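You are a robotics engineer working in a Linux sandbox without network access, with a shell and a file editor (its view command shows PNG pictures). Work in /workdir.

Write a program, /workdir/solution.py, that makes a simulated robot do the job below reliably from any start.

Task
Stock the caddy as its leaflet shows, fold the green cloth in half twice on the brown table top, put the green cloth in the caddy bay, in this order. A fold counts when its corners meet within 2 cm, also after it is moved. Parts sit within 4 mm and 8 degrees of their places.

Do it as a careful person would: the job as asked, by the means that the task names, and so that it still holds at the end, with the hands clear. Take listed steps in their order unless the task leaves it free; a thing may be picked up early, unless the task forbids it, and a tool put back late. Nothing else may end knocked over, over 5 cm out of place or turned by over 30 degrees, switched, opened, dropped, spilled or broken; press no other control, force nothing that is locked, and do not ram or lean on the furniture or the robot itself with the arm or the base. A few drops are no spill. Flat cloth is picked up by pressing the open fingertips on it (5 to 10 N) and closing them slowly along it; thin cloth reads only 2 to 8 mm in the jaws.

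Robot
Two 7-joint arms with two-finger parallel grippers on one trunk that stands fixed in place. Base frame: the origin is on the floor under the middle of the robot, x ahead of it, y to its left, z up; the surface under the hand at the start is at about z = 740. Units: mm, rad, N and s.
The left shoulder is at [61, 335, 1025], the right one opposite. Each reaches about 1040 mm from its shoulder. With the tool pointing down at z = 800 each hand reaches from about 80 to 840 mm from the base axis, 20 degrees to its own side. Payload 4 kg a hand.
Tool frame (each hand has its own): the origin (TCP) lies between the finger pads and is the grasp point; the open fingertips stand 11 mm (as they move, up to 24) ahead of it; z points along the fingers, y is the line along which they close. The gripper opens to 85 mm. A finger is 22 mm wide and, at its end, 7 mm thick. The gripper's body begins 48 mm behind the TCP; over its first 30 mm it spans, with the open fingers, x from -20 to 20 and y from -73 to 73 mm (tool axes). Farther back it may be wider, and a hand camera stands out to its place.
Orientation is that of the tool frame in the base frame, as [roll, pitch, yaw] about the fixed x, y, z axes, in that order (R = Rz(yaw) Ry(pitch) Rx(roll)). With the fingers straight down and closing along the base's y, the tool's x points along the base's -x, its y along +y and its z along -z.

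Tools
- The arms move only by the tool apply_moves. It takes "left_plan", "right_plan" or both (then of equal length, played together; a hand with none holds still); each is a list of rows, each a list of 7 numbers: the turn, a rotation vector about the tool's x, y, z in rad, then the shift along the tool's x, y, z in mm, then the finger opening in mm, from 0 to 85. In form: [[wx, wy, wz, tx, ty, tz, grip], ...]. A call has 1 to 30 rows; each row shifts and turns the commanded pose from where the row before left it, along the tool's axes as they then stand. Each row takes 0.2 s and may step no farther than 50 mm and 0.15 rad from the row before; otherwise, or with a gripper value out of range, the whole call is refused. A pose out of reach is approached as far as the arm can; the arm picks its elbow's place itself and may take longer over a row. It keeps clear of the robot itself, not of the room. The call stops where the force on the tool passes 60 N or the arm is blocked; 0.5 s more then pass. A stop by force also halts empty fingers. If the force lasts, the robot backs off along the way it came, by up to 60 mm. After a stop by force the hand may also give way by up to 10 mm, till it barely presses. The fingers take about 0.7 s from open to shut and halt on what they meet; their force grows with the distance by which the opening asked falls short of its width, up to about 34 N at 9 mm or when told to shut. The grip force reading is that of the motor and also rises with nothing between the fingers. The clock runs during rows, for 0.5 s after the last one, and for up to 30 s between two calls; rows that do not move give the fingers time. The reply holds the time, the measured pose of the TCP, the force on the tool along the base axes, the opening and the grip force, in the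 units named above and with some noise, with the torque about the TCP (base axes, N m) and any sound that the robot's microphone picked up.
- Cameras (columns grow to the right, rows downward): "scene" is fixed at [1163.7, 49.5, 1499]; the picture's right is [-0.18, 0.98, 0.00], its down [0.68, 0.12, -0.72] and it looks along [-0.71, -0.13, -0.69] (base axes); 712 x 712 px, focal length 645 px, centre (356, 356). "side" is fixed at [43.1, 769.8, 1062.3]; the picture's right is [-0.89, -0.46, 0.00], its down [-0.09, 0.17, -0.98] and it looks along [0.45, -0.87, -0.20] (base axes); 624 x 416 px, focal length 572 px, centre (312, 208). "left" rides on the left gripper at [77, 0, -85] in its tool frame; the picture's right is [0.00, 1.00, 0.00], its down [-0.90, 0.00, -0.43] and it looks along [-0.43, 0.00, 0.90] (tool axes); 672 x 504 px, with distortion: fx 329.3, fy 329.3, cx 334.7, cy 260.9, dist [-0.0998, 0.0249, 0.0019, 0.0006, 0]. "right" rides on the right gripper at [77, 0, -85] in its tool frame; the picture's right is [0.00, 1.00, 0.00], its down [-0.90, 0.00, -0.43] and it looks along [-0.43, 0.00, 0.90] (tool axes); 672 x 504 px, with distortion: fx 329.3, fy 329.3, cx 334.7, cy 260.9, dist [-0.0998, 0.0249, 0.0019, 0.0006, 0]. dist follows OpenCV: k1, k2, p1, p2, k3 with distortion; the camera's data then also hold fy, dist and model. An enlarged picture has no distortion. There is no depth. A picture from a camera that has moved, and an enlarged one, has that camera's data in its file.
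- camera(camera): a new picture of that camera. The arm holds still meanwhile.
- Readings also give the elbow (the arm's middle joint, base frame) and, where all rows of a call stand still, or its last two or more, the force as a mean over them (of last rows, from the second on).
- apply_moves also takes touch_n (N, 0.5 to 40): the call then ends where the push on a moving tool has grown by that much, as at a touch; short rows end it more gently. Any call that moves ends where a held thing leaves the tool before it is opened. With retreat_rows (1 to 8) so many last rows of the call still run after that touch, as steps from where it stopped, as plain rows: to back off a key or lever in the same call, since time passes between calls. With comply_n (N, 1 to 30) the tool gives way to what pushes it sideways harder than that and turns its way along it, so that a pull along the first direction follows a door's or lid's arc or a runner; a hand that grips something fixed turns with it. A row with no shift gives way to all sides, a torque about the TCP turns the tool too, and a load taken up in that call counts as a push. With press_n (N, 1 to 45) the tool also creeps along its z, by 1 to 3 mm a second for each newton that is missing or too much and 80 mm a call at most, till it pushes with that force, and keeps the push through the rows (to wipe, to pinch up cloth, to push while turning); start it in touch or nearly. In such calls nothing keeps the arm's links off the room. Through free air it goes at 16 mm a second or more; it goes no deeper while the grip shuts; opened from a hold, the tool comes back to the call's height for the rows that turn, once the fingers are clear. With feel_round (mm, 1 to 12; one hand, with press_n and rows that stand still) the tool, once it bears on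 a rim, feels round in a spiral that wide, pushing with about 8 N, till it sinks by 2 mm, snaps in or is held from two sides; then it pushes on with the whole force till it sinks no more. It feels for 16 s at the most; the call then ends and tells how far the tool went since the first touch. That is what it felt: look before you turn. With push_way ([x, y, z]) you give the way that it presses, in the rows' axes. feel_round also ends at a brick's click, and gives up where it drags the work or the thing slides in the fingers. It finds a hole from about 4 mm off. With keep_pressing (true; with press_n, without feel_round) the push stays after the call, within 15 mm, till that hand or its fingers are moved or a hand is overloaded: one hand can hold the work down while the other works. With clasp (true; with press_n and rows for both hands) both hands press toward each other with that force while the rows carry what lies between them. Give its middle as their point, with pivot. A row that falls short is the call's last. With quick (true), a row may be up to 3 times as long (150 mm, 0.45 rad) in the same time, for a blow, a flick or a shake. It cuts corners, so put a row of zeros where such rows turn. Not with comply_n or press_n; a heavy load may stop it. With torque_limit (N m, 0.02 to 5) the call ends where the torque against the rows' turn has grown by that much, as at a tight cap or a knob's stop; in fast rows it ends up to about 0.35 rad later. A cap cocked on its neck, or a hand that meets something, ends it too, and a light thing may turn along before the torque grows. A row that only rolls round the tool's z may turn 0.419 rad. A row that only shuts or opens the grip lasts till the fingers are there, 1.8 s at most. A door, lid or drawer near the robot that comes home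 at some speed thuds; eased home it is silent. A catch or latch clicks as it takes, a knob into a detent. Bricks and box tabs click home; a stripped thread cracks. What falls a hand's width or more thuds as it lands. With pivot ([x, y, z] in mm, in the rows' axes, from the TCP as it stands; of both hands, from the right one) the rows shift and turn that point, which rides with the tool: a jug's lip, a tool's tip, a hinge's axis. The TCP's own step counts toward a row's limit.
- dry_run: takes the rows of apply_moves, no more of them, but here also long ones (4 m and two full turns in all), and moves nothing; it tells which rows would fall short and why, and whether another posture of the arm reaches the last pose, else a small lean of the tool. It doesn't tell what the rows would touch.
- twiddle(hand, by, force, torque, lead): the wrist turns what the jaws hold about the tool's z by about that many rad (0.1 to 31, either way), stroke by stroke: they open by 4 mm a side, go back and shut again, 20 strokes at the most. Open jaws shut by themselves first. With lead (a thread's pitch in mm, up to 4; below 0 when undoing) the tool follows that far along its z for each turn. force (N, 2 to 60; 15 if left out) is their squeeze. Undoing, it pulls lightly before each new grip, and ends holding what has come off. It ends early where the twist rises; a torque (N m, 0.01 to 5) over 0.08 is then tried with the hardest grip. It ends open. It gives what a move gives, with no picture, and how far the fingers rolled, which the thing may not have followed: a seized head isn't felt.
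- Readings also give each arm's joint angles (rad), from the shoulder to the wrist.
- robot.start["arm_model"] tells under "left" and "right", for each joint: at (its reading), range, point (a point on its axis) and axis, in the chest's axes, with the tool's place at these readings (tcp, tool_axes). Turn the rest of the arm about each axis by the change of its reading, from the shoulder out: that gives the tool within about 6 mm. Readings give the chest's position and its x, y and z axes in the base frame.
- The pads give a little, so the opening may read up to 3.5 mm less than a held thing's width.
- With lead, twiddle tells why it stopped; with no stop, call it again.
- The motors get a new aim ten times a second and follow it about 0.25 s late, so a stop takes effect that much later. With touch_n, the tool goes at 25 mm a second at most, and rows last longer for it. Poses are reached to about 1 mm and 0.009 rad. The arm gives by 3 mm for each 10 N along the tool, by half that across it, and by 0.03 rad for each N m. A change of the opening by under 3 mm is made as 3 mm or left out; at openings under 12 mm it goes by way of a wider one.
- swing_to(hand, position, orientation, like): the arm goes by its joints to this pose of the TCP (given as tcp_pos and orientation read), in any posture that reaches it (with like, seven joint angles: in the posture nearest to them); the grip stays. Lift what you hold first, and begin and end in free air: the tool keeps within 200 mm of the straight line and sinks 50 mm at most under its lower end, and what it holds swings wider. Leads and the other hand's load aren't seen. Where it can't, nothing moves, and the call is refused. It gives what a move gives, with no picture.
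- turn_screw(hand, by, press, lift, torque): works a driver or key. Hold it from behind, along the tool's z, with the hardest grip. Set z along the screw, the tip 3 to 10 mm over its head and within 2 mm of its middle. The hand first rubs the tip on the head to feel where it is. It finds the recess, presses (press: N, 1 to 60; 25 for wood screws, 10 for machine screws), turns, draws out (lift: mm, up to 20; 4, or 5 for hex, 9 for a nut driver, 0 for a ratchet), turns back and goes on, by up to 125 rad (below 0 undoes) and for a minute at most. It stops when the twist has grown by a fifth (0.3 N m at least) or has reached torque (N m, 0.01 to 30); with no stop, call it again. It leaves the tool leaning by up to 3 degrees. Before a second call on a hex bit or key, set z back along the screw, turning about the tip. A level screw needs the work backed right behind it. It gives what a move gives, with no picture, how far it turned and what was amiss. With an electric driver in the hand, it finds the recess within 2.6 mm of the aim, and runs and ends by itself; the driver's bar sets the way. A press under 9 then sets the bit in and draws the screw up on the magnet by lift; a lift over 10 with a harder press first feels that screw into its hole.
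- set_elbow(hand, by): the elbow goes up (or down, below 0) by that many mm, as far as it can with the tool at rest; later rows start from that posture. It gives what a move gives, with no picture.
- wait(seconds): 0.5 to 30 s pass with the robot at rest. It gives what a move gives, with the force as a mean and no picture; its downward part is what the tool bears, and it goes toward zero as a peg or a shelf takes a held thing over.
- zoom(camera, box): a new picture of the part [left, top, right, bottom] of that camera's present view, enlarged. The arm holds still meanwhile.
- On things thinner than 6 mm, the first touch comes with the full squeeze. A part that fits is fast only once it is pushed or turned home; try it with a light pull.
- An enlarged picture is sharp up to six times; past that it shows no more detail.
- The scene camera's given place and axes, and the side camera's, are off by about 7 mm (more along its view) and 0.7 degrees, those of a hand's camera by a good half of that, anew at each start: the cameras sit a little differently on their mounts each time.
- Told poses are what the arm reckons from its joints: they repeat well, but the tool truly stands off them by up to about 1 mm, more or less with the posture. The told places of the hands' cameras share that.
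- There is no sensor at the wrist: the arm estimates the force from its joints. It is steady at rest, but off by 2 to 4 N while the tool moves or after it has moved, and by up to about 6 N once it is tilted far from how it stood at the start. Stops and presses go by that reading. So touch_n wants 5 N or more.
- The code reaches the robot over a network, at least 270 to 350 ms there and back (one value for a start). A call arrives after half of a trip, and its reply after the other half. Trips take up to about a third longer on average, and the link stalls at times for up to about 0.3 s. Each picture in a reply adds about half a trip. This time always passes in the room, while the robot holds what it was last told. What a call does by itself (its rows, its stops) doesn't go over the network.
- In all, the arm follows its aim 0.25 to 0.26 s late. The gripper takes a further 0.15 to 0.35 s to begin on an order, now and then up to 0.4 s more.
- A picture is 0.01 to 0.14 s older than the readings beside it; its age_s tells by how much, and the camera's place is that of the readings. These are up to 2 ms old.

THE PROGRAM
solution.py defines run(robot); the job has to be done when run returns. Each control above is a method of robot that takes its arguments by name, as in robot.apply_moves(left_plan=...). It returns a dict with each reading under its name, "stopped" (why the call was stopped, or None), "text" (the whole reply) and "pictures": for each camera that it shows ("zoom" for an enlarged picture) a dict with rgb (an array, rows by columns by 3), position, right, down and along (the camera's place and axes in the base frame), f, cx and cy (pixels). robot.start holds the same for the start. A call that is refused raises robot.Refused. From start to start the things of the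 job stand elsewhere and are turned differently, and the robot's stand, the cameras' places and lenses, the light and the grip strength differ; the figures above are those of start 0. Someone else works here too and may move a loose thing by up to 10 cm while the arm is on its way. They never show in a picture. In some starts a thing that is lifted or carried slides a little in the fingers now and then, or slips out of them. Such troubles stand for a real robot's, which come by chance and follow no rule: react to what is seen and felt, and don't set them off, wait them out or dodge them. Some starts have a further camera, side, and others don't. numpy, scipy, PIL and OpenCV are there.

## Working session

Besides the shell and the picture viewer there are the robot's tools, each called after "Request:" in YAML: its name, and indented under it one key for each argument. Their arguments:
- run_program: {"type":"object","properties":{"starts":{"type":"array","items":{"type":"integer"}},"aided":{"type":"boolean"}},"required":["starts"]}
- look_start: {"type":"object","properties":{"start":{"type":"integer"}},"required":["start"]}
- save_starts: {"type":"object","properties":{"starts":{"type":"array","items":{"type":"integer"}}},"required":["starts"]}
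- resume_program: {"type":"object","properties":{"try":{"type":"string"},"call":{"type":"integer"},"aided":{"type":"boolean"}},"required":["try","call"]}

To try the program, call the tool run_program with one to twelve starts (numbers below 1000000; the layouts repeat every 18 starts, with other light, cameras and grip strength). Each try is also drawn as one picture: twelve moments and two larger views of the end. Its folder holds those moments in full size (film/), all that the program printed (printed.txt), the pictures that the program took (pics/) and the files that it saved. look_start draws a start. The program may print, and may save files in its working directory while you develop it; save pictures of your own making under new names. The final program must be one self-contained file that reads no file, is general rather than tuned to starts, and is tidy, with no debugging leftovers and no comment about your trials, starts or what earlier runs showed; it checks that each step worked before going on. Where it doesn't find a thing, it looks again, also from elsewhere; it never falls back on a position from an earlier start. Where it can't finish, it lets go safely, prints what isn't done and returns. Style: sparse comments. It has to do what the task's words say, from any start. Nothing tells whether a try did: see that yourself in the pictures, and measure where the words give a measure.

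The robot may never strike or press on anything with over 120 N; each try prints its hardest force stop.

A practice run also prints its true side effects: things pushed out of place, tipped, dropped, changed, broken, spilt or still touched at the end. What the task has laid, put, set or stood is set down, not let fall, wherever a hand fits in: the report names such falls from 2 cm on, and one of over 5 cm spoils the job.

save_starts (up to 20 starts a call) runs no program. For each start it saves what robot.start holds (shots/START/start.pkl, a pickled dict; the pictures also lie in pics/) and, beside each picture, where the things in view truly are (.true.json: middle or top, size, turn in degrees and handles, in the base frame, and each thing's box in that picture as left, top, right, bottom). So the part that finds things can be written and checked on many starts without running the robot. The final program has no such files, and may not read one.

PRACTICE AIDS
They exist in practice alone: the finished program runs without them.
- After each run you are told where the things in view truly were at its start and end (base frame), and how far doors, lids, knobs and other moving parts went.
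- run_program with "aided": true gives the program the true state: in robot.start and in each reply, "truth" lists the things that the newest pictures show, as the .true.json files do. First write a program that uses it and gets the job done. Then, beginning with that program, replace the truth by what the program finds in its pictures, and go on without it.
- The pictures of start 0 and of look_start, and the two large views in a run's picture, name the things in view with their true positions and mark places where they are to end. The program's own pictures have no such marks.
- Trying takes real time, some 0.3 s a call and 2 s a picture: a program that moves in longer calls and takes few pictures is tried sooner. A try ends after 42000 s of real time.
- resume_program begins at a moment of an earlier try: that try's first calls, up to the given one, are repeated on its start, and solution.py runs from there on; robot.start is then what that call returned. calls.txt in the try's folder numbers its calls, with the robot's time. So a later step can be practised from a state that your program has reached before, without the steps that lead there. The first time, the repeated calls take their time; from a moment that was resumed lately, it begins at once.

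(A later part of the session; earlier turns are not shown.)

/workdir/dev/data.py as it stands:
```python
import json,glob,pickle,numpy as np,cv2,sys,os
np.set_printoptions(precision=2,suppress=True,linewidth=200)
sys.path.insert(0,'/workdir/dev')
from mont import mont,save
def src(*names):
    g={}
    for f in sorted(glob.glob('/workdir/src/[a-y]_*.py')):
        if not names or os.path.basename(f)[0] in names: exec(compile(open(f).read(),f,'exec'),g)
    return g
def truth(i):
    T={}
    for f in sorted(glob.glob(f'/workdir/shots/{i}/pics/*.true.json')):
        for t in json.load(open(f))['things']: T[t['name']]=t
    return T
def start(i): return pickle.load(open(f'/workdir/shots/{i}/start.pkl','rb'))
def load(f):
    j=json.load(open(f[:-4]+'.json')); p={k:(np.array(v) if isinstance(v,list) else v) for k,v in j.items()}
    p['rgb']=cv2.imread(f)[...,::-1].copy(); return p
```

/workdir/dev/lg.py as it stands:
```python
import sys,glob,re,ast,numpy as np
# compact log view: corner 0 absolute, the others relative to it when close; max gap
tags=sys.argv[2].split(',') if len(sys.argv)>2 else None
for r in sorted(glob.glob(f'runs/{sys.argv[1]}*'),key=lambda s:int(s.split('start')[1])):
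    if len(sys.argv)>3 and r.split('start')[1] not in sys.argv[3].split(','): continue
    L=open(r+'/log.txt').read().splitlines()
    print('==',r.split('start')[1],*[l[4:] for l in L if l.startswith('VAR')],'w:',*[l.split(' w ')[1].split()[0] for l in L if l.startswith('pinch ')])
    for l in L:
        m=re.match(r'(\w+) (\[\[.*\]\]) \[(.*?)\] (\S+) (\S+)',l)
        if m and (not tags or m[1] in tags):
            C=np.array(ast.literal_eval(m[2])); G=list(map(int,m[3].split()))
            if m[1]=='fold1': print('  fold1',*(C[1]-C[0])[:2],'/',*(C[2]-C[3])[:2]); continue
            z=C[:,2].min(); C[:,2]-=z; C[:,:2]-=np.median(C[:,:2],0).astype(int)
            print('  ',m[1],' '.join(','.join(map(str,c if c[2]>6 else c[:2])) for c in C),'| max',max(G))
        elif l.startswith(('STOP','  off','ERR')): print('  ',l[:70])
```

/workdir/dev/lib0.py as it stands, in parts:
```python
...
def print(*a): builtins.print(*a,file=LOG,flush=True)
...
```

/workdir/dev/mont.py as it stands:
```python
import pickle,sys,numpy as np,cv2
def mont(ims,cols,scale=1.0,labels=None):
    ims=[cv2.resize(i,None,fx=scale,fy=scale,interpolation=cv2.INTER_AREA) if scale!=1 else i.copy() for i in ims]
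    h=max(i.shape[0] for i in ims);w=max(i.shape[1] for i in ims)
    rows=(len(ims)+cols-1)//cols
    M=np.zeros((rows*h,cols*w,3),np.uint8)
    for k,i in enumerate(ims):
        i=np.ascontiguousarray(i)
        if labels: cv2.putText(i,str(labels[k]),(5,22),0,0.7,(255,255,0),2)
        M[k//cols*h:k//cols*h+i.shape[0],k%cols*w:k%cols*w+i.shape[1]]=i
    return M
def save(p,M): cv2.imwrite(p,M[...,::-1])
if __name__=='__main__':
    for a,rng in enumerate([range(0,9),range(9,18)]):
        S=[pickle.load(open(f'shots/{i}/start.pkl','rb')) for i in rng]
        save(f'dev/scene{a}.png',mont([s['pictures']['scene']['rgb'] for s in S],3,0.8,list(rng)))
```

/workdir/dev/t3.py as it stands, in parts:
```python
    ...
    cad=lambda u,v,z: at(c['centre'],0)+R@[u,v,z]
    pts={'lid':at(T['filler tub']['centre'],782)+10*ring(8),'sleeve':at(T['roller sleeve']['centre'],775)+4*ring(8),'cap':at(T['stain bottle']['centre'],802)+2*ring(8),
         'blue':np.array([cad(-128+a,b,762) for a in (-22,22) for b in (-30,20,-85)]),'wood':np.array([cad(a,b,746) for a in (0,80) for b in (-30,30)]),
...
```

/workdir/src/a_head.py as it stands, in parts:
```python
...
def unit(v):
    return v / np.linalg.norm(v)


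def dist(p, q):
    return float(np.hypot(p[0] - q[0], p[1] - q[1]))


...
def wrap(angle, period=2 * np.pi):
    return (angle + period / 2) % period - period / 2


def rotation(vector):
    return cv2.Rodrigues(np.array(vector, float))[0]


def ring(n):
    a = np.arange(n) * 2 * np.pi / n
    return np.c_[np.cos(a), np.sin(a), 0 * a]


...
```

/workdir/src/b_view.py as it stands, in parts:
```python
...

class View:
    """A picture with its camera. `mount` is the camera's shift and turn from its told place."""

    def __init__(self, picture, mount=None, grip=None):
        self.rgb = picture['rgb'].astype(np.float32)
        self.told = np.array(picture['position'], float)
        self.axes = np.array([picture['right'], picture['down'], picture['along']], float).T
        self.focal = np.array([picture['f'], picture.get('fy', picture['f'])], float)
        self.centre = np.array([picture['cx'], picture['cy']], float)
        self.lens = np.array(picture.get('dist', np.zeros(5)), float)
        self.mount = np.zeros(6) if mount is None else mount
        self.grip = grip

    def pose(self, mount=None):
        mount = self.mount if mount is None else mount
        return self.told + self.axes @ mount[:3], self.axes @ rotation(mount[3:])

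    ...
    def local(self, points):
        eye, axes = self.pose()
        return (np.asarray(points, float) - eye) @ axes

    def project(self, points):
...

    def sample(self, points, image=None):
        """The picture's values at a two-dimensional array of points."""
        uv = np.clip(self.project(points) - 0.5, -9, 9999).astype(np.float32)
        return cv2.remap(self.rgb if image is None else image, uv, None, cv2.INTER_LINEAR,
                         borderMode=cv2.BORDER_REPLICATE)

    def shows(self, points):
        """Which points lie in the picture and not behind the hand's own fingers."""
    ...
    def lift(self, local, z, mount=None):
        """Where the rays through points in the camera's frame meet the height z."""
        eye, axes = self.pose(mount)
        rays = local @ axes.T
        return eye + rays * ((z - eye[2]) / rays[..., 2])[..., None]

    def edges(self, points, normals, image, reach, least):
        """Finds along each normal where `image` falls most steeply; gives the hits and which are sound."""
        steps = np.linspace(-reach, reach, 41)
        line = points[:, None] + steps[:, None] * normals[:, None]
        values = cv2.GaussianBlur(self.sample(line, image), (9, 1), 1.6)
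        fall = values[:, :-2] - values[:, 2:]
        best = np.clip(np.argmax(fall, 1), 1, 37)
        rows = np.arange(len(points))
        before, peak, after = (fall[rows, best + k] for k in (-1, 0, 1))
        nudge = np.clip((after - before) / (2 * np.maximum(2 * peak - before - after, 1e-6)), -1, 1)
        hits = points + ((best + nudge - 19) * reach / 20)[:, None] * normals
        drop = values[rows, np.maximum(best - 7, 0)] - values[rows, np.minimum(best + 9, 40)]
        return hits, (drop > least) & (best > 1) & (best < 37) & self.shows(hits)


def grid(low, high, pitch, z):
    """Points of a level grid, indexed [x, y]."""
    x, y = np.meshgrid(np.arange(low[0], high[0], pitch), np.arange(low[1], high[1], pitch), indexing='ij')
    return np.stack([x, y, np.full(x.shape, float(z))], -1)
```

```bash
cd /workdir; python3 - <<'E'
s=open('src/b_view.py').read()
s=s.replace('''    def edges(self,''','''    def tone(self, name):
        """Mask of the pixels that have the named colour."""
        if name not in self.tones:
            r, g, b = np.log(cv2.GaussianBlur(self.rgb, (0, 0), 0.8) + 4).transpose(2, 0, 1)
            self.tones[name] = TONES[name](r - g, b - g).astype(np.float32)
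        return self.tones[name]

    def contrast(self, name):
        """A grey picture in which the named colour is bright against what surrounds it."""
        return self.rgb @ np.array(CONTRASTS[name], np.float32)

    def edges(self,''')
s=s.replace('''        self.grip = grip

''','''        self.grip = grip
        self.tones = {}

''')
s=s.replace('''class View:''','''# Colours, told by log(red / green) and log(blue / green).
TONES = {
    'red': lambda a, b: (a + b > 0.24) & (a > 0.4),
    'yellow': lambda a, b: (a + b < -0.33) & (a > -0.08) & (b < -0.46),
    'grey': lambda a, b: (b - a > -0.3) & (b - a < 0.2) & (b > -0.2) & (a > -0.13),
    'blue': lambda a, b: (b - a > 0.27) & (b > 0.08),
    'green': lambda a, b: (a < -0.04) & (a + b < -0.17),
    'brown': lambda a, b: (a > 0.1) & (a < 0.48) & (b - a < -0.27) & (abs(a + b + 0.02) < 0.2),
}
CONTRASTS = {'red': (1, -1.75, 0.75), 'yellow': (-0.6, 1.5, -1), 'grey': (-1, 0, 1), 'blue': (-1, 0, 1),
             'green': (-1, 1, 0)}
MOUNT_SPREAD = np.array([3, 3, 7, 0.005, 0.005, 0.005])


class View:''')
open('src/b_view.py','w').write(s)
E
cat > src/c_caddy.py <<'E'
# ---------------------------------------------------------------- the caddy

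class Caddy:
    """The caddy's place. Its own x runs from the block with the holes toward the bay."""
    HALF = (162.5, 100.0)
    BAY = (-86.5, 156.5, 94.0)
    FLOOR, BLOCK, RIM = 746.0, 762.0, 770.0
    HOLES = ((-128.0, 60.0, 24.1), (-128.0, -61.8, 15.2))
    PEG = (-128.0, -5.0)

    def __init__(self, x, y, turn):
        self.pose = np.array([x, y, turn], float)
        self.centre = np.array([x, y, 0.0])
        self.axes = rotation([0, 0, turn])

    def point(self, x, y, z):
        return self.centre + self.axes @ [x, y, z]

    def own(self, points):
        return (np.asarray(points) - self.centre) @ self.axes

    @property
    def bay(self):
        return self.point((self.BAY[0] + self.BAY[1]) / 2, 0, self.FLOOR)

    def outline(self, view):
        """Points on the border of the blue paint as the camera sees it, with their outward normals."""
        (length, width), (near, far, inner) = self.HALF, self.BAY
        sides = [((-length, -85), (-length, 85), (-1, 0), self.BLOCK), ((length, -85), (length, 85), (1, 0), self.RIM),
                 ((near, -70), (near, 70), (1, 0), self.RIM), ((far, -70), (far, 70), (-1, 0), self.RIM)]
        for s in (1, -1):
            sides += [((-75, s * width), (150, s * width), (0, s), self.RIM),
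                      ((-155, s * width), (-105, s * width), (0, s), self.BLOCK),
                      ((-65, s * inner), (135, s * inner), (0, -s), self.RIM)]
        rows = [[*p, *n, top, self.FLOOR] for a, b, n, top in sides for p in np.linspace(a, b, 12)]
        rows += [[x + r * n[0], y + r * n[1], -n[0], -n[1], self.BLOCK, self.BLOCK]
                 for x, y, r in self.HOLES for n in ring(32)]
        rows = np.array(rows)
        points, normals = rows[:, :2] @ self.axes.T[:2] + self.centre, rows[:, 2:4] @ self.axes.T[:2]
        facing = ((view.told - points) * normals).sum(1) > 0
        points[:, 2] = np.where(facing, rows[:, 5], rows[:, 4])
        return points, normals


def spot_caddy(views):
    """Matches the caddy's plan against the blue in the pictures."""
    cells = grid((200, -750), (1050, 600), 4, 764)
    blue = sum(v.sample(cells, v.tone('blue')) * v.shows(cells) for v in views).astype(np.float32)
    patch = grid((-216, -216), (217, 217), 4, 0)
    best = (0, None)
    for turn in np.arange(0, 2 * np.pi, 0.06):
        x, y = np.moveaxis(Caddy(0, 0, turn).own(patch)[..., :2], -1, 0)
        outside = np.maximum(abs(x) - Caddy.HALF[0], abs(y) - Caddy.HALF[1])
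        paint = (outside < 4) & ((outside > -11) | (x < Caddy.BAY[0]))
        kernel = paint - 0.6 * (~paint & (outside < 22))
        score = cv2.filter2D(blue, -1, (kernel / paint.sum()).astype(np.float32), borderType=cv2.BORDER_CONSTANT)
        k = np.unravel_index(np.argmax(score), score.shape)
        if score[k] > best[0]:
            best = (score[k], Caddy(*cells[k][:2], turn))
    return best[1] if best[0] > 0.3 else None


def fit_caddy(caddy, views, reaches=(8, 4, 3), mount=None):
    """Snaps the caddy to the pictures' edges, and with it the camera's `mount` if given. None if it won't fit."""
    free = 3 if mount is None else 9
    images = [v.contrast('blue') for v in views]
    for reach in reaches:
        found, expected = [], 0
        for view, image in zip(views, images):
            points, normals = caddy.outline(view)
            hits, sound = view.edges(points, normals, image, reach, 18)
            expected += view.shows(points).sum()
            found.append((view, view.local(hits[sound]), caddy.own(points[sound]), normals[sound] @ caddy.axes))
        if sum(len(f[1]) for f in found) < 30:
            return None

        def misses(x):
            trial, shift = Caddy(*x[:3]), None if mount is None else x[3:]
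            return np.concatenate([((trial.own(v.lift(rays, p[:, 2], shift)) - p) * n).sum(1)
                                   for v, rays, p, n in found] + [x[3:] / MOUNT_SPREAD[:free - 3]])

        start = caddy.pose if mount is None else np.r_[caddy.pose, mount]
        fit = least_squares(misses, start, loss='cauchy', f_scale=reach / 6,
                            x_scale=np.r_[3, 3, 0.02, MOUNT_SPREAD][:free])
        caddy = Caddy(*fit.x[:3])
        if mount is not None:
            mount[:] = fit.x[3:]
    return caddy if (abs(fit.fun) < 1.2).sum() > 0.45 * expected else None


E
cat > src/d_parts.py <<'E'
# ---------------------------------------------------------------- the parts

class Part:
    """A round part. Its mark is the cylinder (colour, radius, from and to what height) by which it is seen."""

    def __init__(self, name, radius, height, mark, hold, seat):
        self.name, self.radius, self.height = name, radius, height
        self.tone, self.mark = mark[0], mark[1:]
        self.hold, self.seat = hold, seat
        self.foot, self.axis = None, Z

    def rims(self, foot, axis, mark=None):
        radius, low, high = mark or self.mark
        a = unit(np.cross(axis, X if abs(axis[0]) < 0.7 else Y))
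        rim = radius * ring(48) @ np.array([a, np.cross(axis, a), axis])
        return np.r_[foot + low * axis + rim, foot + high * axis + rim]


def leaflet_parts():
    """The parts in the order of the leaflet's steps, each with its seat in the caddy."""
    return [Part('filler tub', 24.5, 42, ('red', 24.5, 33, 42), 25, (*Caddy.HOLES[0][:2], Caddy.FLOOR)),
            Part('roller sleeve', 17, 76, ('yellow', 17, 0, 76), 44, (*Caddy.PEG, Caddy.BLOCK)),
            Part('stain bottle', 14.5, 66, ('grey', 10, 53, 66), 24, (*Caddy.HOLES[1][:2], Caddy.FLOOR))]


def fit_part(view, part, placing, spread, reaches=(5, 2.5, 1.5)):
    """Fits the mark's silhouette; placing(x) gives (foot, axis). Gives them and the share of the edge that agrees."""
    image, ways = view.contrast(part.tone), ring(60)
    axes = view.pose()[1]
    x = np.zeros(len(spread))

    def extremes(x):
        rims = part.rims(*placing(x))
        d = view.local(rims)
        out = d / d[:, 2:] @ ways.T
        return rims[out.argmax(0)], out.max(0), d[:, 2].mean()

    for reach in reaches:
        points, _, depth = extremes(x)
        hits, sound = view.edges(points, ways @ axes.T, image, reach, 7)
        if sound.sum() < 12:
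            return (*placing(x), 0.0)
        d = view.local(hits)
        seen = (d / d[:, 2:] * ways).sum(1)
        fit = least_squares(lambda x: np.r_[((extremes(x)[1] - seen) * depth)[sound], x / spread], x,
                            loss='cauchy', f_scale=reach / 5, x_scale=spread)
        x = fit.x
    agree = (abs(fit.fun[:sound.sum()]) < 0.5 + depth / 500).sum() / max(view.shows(points).sum(), 24)
    return (*placing(x), agree)


def overlap(view, part, foot, axis, blob):
    """Intersection over union of a blob's hull and the mark's silhouette."""
    shape = cv2.convexHull(view.project(part.rims(foot, axis)).astype(np.float32))
    common = cv2.intersectConvexConvex(shape, blob)[0]
    return common / max(cv2.contourArea(shape) + cv2.contourArea(blob) - common, 1)


def spot_part(view, part):
    """Places on the table where the picture shows the part standing or lying: (score, foot, axis), best first."""
    mask = cv2.morphologyEx(view.tone(part.tone).astype(np.uint8), cv2.MORPH_OPEN, np.ones((3, 3)))
    middle = (part.mark[1] + part.mark[2]) / 2
    found = []
    for contour in cv2.findContours(mask, cv2.RETR_EXTERNAL, cv2.CHAIN_APPROX_SIMPLE)[0]:
        blob = cv2.convexHull(contour).astype(np.float32) + 0.5
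        m = cv2.moments(blob)
        if m['m00'] < 50 or cv2.contourArea(contour) < 0.55 * m['m00']:
            continue
        ray = view.ray([m['m10'] / m['m00'], m['m01'] / m['m00']])
        poses = [(Z, TABLE + middle)] + [(axis, TABLE + part.radius) for axis in ring(24)]
        for axis, z in poses:
            centre = view.lift(ray, z)
            if not (250 < centre[0] < 1000 and abs(centre[1]) < 700 and view.shows(centre)):
                break
            foot = centre - middle * axis
            match = overlap(view, part, foot, axis, blob)
            if match > 0.55:
                around = at(foot + axis * part.height / 2, TABLE) + ring(24) * (part.radius + (12 if axis[2] else 35))
                table = view.sample(around[None], view.tone('brown')).mean()
                found.append((match * min(1, 0.3 + table * 1.4) - (0 if axis[2] else 0.1), foot, axis))
    return sorted(found, key=lambda f: -f[0])


E
python3 - <<'E'
s=open('/workdir/src/b_view.py').read()
s=s.replace('''    def sample(self,''','''    def ray(self, pixel):
        """The point one unit ahead of the camera, in its frame, that this pixel shows."""
        matrix = np.array([[self.focal[0], 0, self.centre[0]], [0, self.focal[1], self.centre[1]], [0, 0, 1]])
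        return np.append(cv2.undistortPoints(np.array([[pixel]], float), matrix, self.lens), 1.0)

    def sample(self,''')
open('/workdir/src/b_view.py','w').write(s)
E
cat > dev/t4.py <<'E'
from data import *
import time
globals().update(src())
PG=[]
for i in range(36):
    T=truth(i); S=start(i); c=T['blue caddy']; m=np.zeros(6)
    v=View(S['pictures']['right'],m,85); t0=time.time()
    k=spot_caddy([v]); t1=time.time()
    tp=np.r_[c['centre'][:2],np.radians(c['yaw']+90)]
    e=lambda k: None if k is None else (np.r_[k.pose[:2]-tp[:2],57.3*wrap(k.pose[2]-tp[2])]).round(1)
    k2=k and fit_caddy(k,[v],(12,8,4,3),m)
    out=[i,e(k),e(k2),round(t1-t0,2),round(time.time()-t1,2)]
    if k2:
        peg=Part('peg',7,45,('blue',7,0,45),0,None); v.contrast=lambda n: v.rgb@np.array([1,0,-1],np.float32)
        f,a,q=fit_part(v,peg,lambda x:(k2.point(-128+x[0],-5+x[1],762),Z),np.array([5,5.])); PG.append(np.r_[k2.own(f)[:2],q]); del v.contrast
    for p in leaflet_parts():
        P=np.array(T[p.name]['centre']); F=spot_part(v,p)
        vis=v.shows(np.array([P,P+30*Z])).all()
        good=[f for f in F if dist(f[1]+f[2]*p.height/2,P)<25]; bad=[f for f in F if dist(f[1]+f[2]*p.height/2,P)>=25]
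        out.append(f"| {int(vis)} {'%.2f%s'%(good[0][0],'' if good[0][2][2] else 'L') if good else '-'} {'%.2f'%bad[0][0] if bad else '-'}")
    print(*out)
PG=np.array(PG); print(np.median(PG,0),PG.std(0))
E
cd dev; python3 t4.py
```

```text
0 [-2. -2.  0.] [-0.1 -1.9  0.8] 0.38 0.02 | 1 0.72 0.57 | 0 - - | 1 0.86 0.65
1 [-5.   0.  -0.6] [ 0.1 -0.5  0.1] 0.37 0.02 | 1 0.94 - | 1 0.77 0.69 | 1 0.78L 0.78
2 [-3.   0.  -1.7] [ 4.6 -1.8 -0.4] 0.38 0.03 | 1 0.93 0.74 | 0 - - | 1 0.84 0.77
3 [-10.    2.    1.1] [-2.2 -1.6 -0.1] 0.33 0.02 | 0 - - | 0 - - | 1 0.82 0.69
4 [-1. -6.  1.] [ 1.8 -4.  -0.2] 0.36 0.02 | 0 - - | 0 - - | 1 0.82 0.76
5 [-6.   3.   1.5] [-4.   3.7  0.3] 0.36 0.02 | 1 0.94 0.75 | 1 0.76 0.56 | 0 - 0.76
6 [ 3.  -8.   0.9] [-0.8 -5.1  0.6] 0.36 0.03 | 1 0.93 - | 0 - - | 1 0.85 0.66
7 [ 2.  2. -1.] [4.5 2.2 0.4] 0.34 0.02 | 1 0.93 0.77 | 0 - - | 1 0.77L 0.77
8 [-4. -1.  0.] [-1.   0.4 -0.2] 0.34 0.02 | 1 0.92 0.62 | 1 0.76 0.63 | 0 - 0.75
9 [ 4.  -5.  -0.5] [ 0.9 -3.3  0.1] 0.35 0.02 | 0 - - | 1 0.64 - | 0 - 0.64
10 [-9.  0. -1.] [-5.5  4.3  0.6] 0.31 0.03 | 1 0.94 0.50 | 1 0.81 - | 1 0.86 0.70
11 [-6. -5. -1.] [-5.2 -0.8  0.3] 0.34 0.02 | 1 0.94 0.65 | 1 0.79 - | 1 0.86 0.79
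12 [ -3.  -11.    1.5] [ 1.4 -8.1  0.3] 0.36 0.03 | 1 0.94 - | 0 - - | 1 0.82 0.64
13 [-4.  0.  3.] [-0.6 -0.2 -0.2] 0.34 0.02 | 1 0.95 0.65 | 0 - - | 1 0.83 0.66
14 [-4. -5.  0.] [-2.5 -2.1 -0.2] 0.32 0.03 | 1 0.94 - | 0 - - | 0 - 0.55
15 [ 1.  -1.  -1.2] [ 4.7 -0.2 -0.3] 0.35 0.03 | 1 0.91 0.70 | 1 0.73 0.62 | 0 - 0.65
16 [ 0.  -8.   1.5] [ 1.9 -4.4  0.2] 0.36 0.03 | 1 0.93 - | 0 - - | 0 - 0.72
17 [ 3. -3. -1.] [-0.5 -0.6 -0.2] 0.36 0.03 | 0 - - | 1 0.77 0.66 | 1 0.85 0.73
18 [-6. -2.  0.] [-4.1 -0.4  0.6] 0.32 0.02 | 0 - - | 1 0.77 - | 1 0.92 0.63
19 [-5.  -5.  -0.6] [-3.3 -3.2 -0.1] 0.38 0.03 | 1 0.94 - | 0 - - | 1 0.78 0.79
20 [-15.    0.   -1.7] [-4.1 -4.7 -0.8] 0.38 0.03 | 1 0.93 - | 0 - - | 1 0.88 0.67
21 [-6.   2.   1.1] [3.1 0.5 0.1] 0.37 0.03 | 1 0.94 0.64 | 0 - - | 1 0.83 0.64
22 [-1.  2.  1.] [-1.7  3.3  0.2] 0.34 0.02 | 0 - - | 1 0.79 0.69 | 1 0.91 0.62
23 [ 2.  -5.   1.5] [ 1.  -1.8  0.5] 0.37 0.03 | 1 0.92 0.73 | 1 0.71 - | 0 - -
24 [11.   4.   0.9] [ 8.3 -1.6 -0.3] 0.38 0.04 | 1 0.94 0.61 | 0 - - | 1 - 0.73
25 [ 2. -6. -1.] [ 3.5 -3.3  0.3] 0.38 0.02 | 1 0.94 0.69 | 0 - - | 1 0.86 0.66
26 [ 3. -5.  0.] [ 0.5 -1.8 -0.1] 0.35 0.02 | 1 0.95 - | 1 0.79 - | 0 - -
27 [-4. -5.  2.] [-4.4 -4.2  0. ] 0.37 0.03 | 0 - - | 1 0.74 - | 1 0.82 0.79
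28 [ 0. -3. -1.] [ 5.2 -2.7  0.6] 0.38 0.02 | 1 0.92 - | 1 0.82 0.67 | 1 0.89 0.64
29 [-2. -1. -1.] [-2.8 -0.6  0.2] 0.34 0.02 | 1 0.94 0.66 | 1 0.75 0.63 | 1 0.85 0.79
30 [1.  1.  1.5] [ 2.5  2.9 -0.1] 0.34 0.03 | 1 0.92 0.55 | 0 - - | 1 0.80 0.77
31 [ 4.  -4.   0.5] [-0.3 -3.5  0.2] 0.34 0.03 | 1 0.93 - | 0 - - | 1 0.82 0.73
32 [ 0. -1.  0.] [-1.  -0.3 -0.5] 0.33 0.02 | 1 0.96 0.61 | 0 - - | 0 - 0.68
33 [ 1.   7.  -1.2] [ 3.6  0.2 -0.1] 0.34 0.02 | 1 0.94 0.77 | 1 0.81 0.69 | 0 - 0.66
34 [ 4.  -4.   1.5] [ 4.9 -1.3  0.4] 0.36 0.03 | 1 0.93 0.60 | 0 - - | 0 - 0.71
35 [ 3. -3. -1.] [ 2.3 -1.3 -0.2] 0.36 0.02 | 1 0.94 0.79 | 1 0.76 0.63 | 1 0.86 0.85
[-127.81   -5.8     0.97] [0.23 0.35 0.22]
```

```bash
cd /workdir; python3 dev/lg.py 0 fold1 | grep -A1 == | paste - - - | cut -c1-90 | awk '{print $2, $(NF-5),$(NF-4),$(NF-3),$(NF-2),$(NF-1)}' | sort -n | tr '\n' ';'; ls runs/010_start12 runs/010_start12/film; cd dev; python3 -c "
from data import *
for i in (12,8,10,0,6,4,2,3,9,11,13,17):
    c=np.array(truth(i)['green cloth']['own_corners']); u=c[2]+c[3]-c[0]-c[1]; print(i,np.degrees(np.arctan2(u[1],u[0])).round()-90,c[:,:2].tolist())
"
```

```text
0 2 lift 70 0 0.2;0 off left [-1. 0.6 -3.9];0 off left [-1.8 0.1 -2.6];0 off right [-0.9 -1.2 -4.2];== 4.3 off left [-1.4 -0.1;== 6.4 off left [-1.3 0.5;== fold1 1 10 / -1;left 0 w: 2.5 2.5 3.7;left w: 1.9 2.8 7.8 2.5;1 3.2 off left [-0. -0.3;1 [ 0.4 48.2 97.2] time_s:;4 conv 45 30 0 1;runs/010_start12:
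calls.txt
film
film.png
log.txt
pics
printed.txt
solution.py

runs/010_start12/film:
00_0s.png
01_18s.png
02_31s.png
03_46s.png
04_57s.png
05_72s.png
06_78s.png
07_92s.png
08_98s.png
09_110s.png
10_116s.png
11_126s.png
12 12.0 [[426.0, -71.0], [722.0, 0.0], [646.0, 356.0], [349.0, 286.0]]
8 6.0 [[397.0, -77.0], [700.0, -40.0], [664.0, 323.0], [361.0, 286.0]]
10 -5.0 [[371.0, -24.0], [676.0, -41.0], [705.0, 323.0], [400.0, 340.0]]
0 -1.0 [[386.0, -67.0], [691.0, -67.0], [699.0, 298.0], [394.0, 298.0]]
6 1.0 [[371.0, -101.0], [676.0, -91.0], [672.0, 273.0], [368.0, 263.0]]
4 -4.0 [[415.0, -83.0], [719.0, -98.0], [746.0, 266.0], [441.0, 281.0]]
2 -14.0 [[332.0, -22.0], [630.0, -87.0], [716.0, 267.0], [418.0, 332.0]]
3 1.0 [[400.0, -44.0], [705.0, -30.0], [697.0, 334.0], [393.0, 321.0]]
9 13.0 [[485.0, -100.0], [780.0, -24.0], [697.0, 331.0], [402.0, 255.0]]
11 9.0 [[424.0, -119.0], [724.0, -66.0], [670.0, 294.0], [369.0, 242.0]]
13 7.0 [[454.0, -102.0], [756.0, -57.0], [711.0, 305.0], [409.0, 260.0]]
17 -6.0 [[380.0, -107.0], [684.0, -132.0], [722.0, 231.0], [418.0, 255.0]]Traceback (most recent call last):
  File "/workdir/dev/lg.py", line 6, in <module>
    L=open(r+'/log.txt').read().splitlines()
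      ~~~~^^^^^^^^^^^^^^
FileNotFoundError: [Errno 2] No such file or directory: 'runs/003_start6/log.txt'
```

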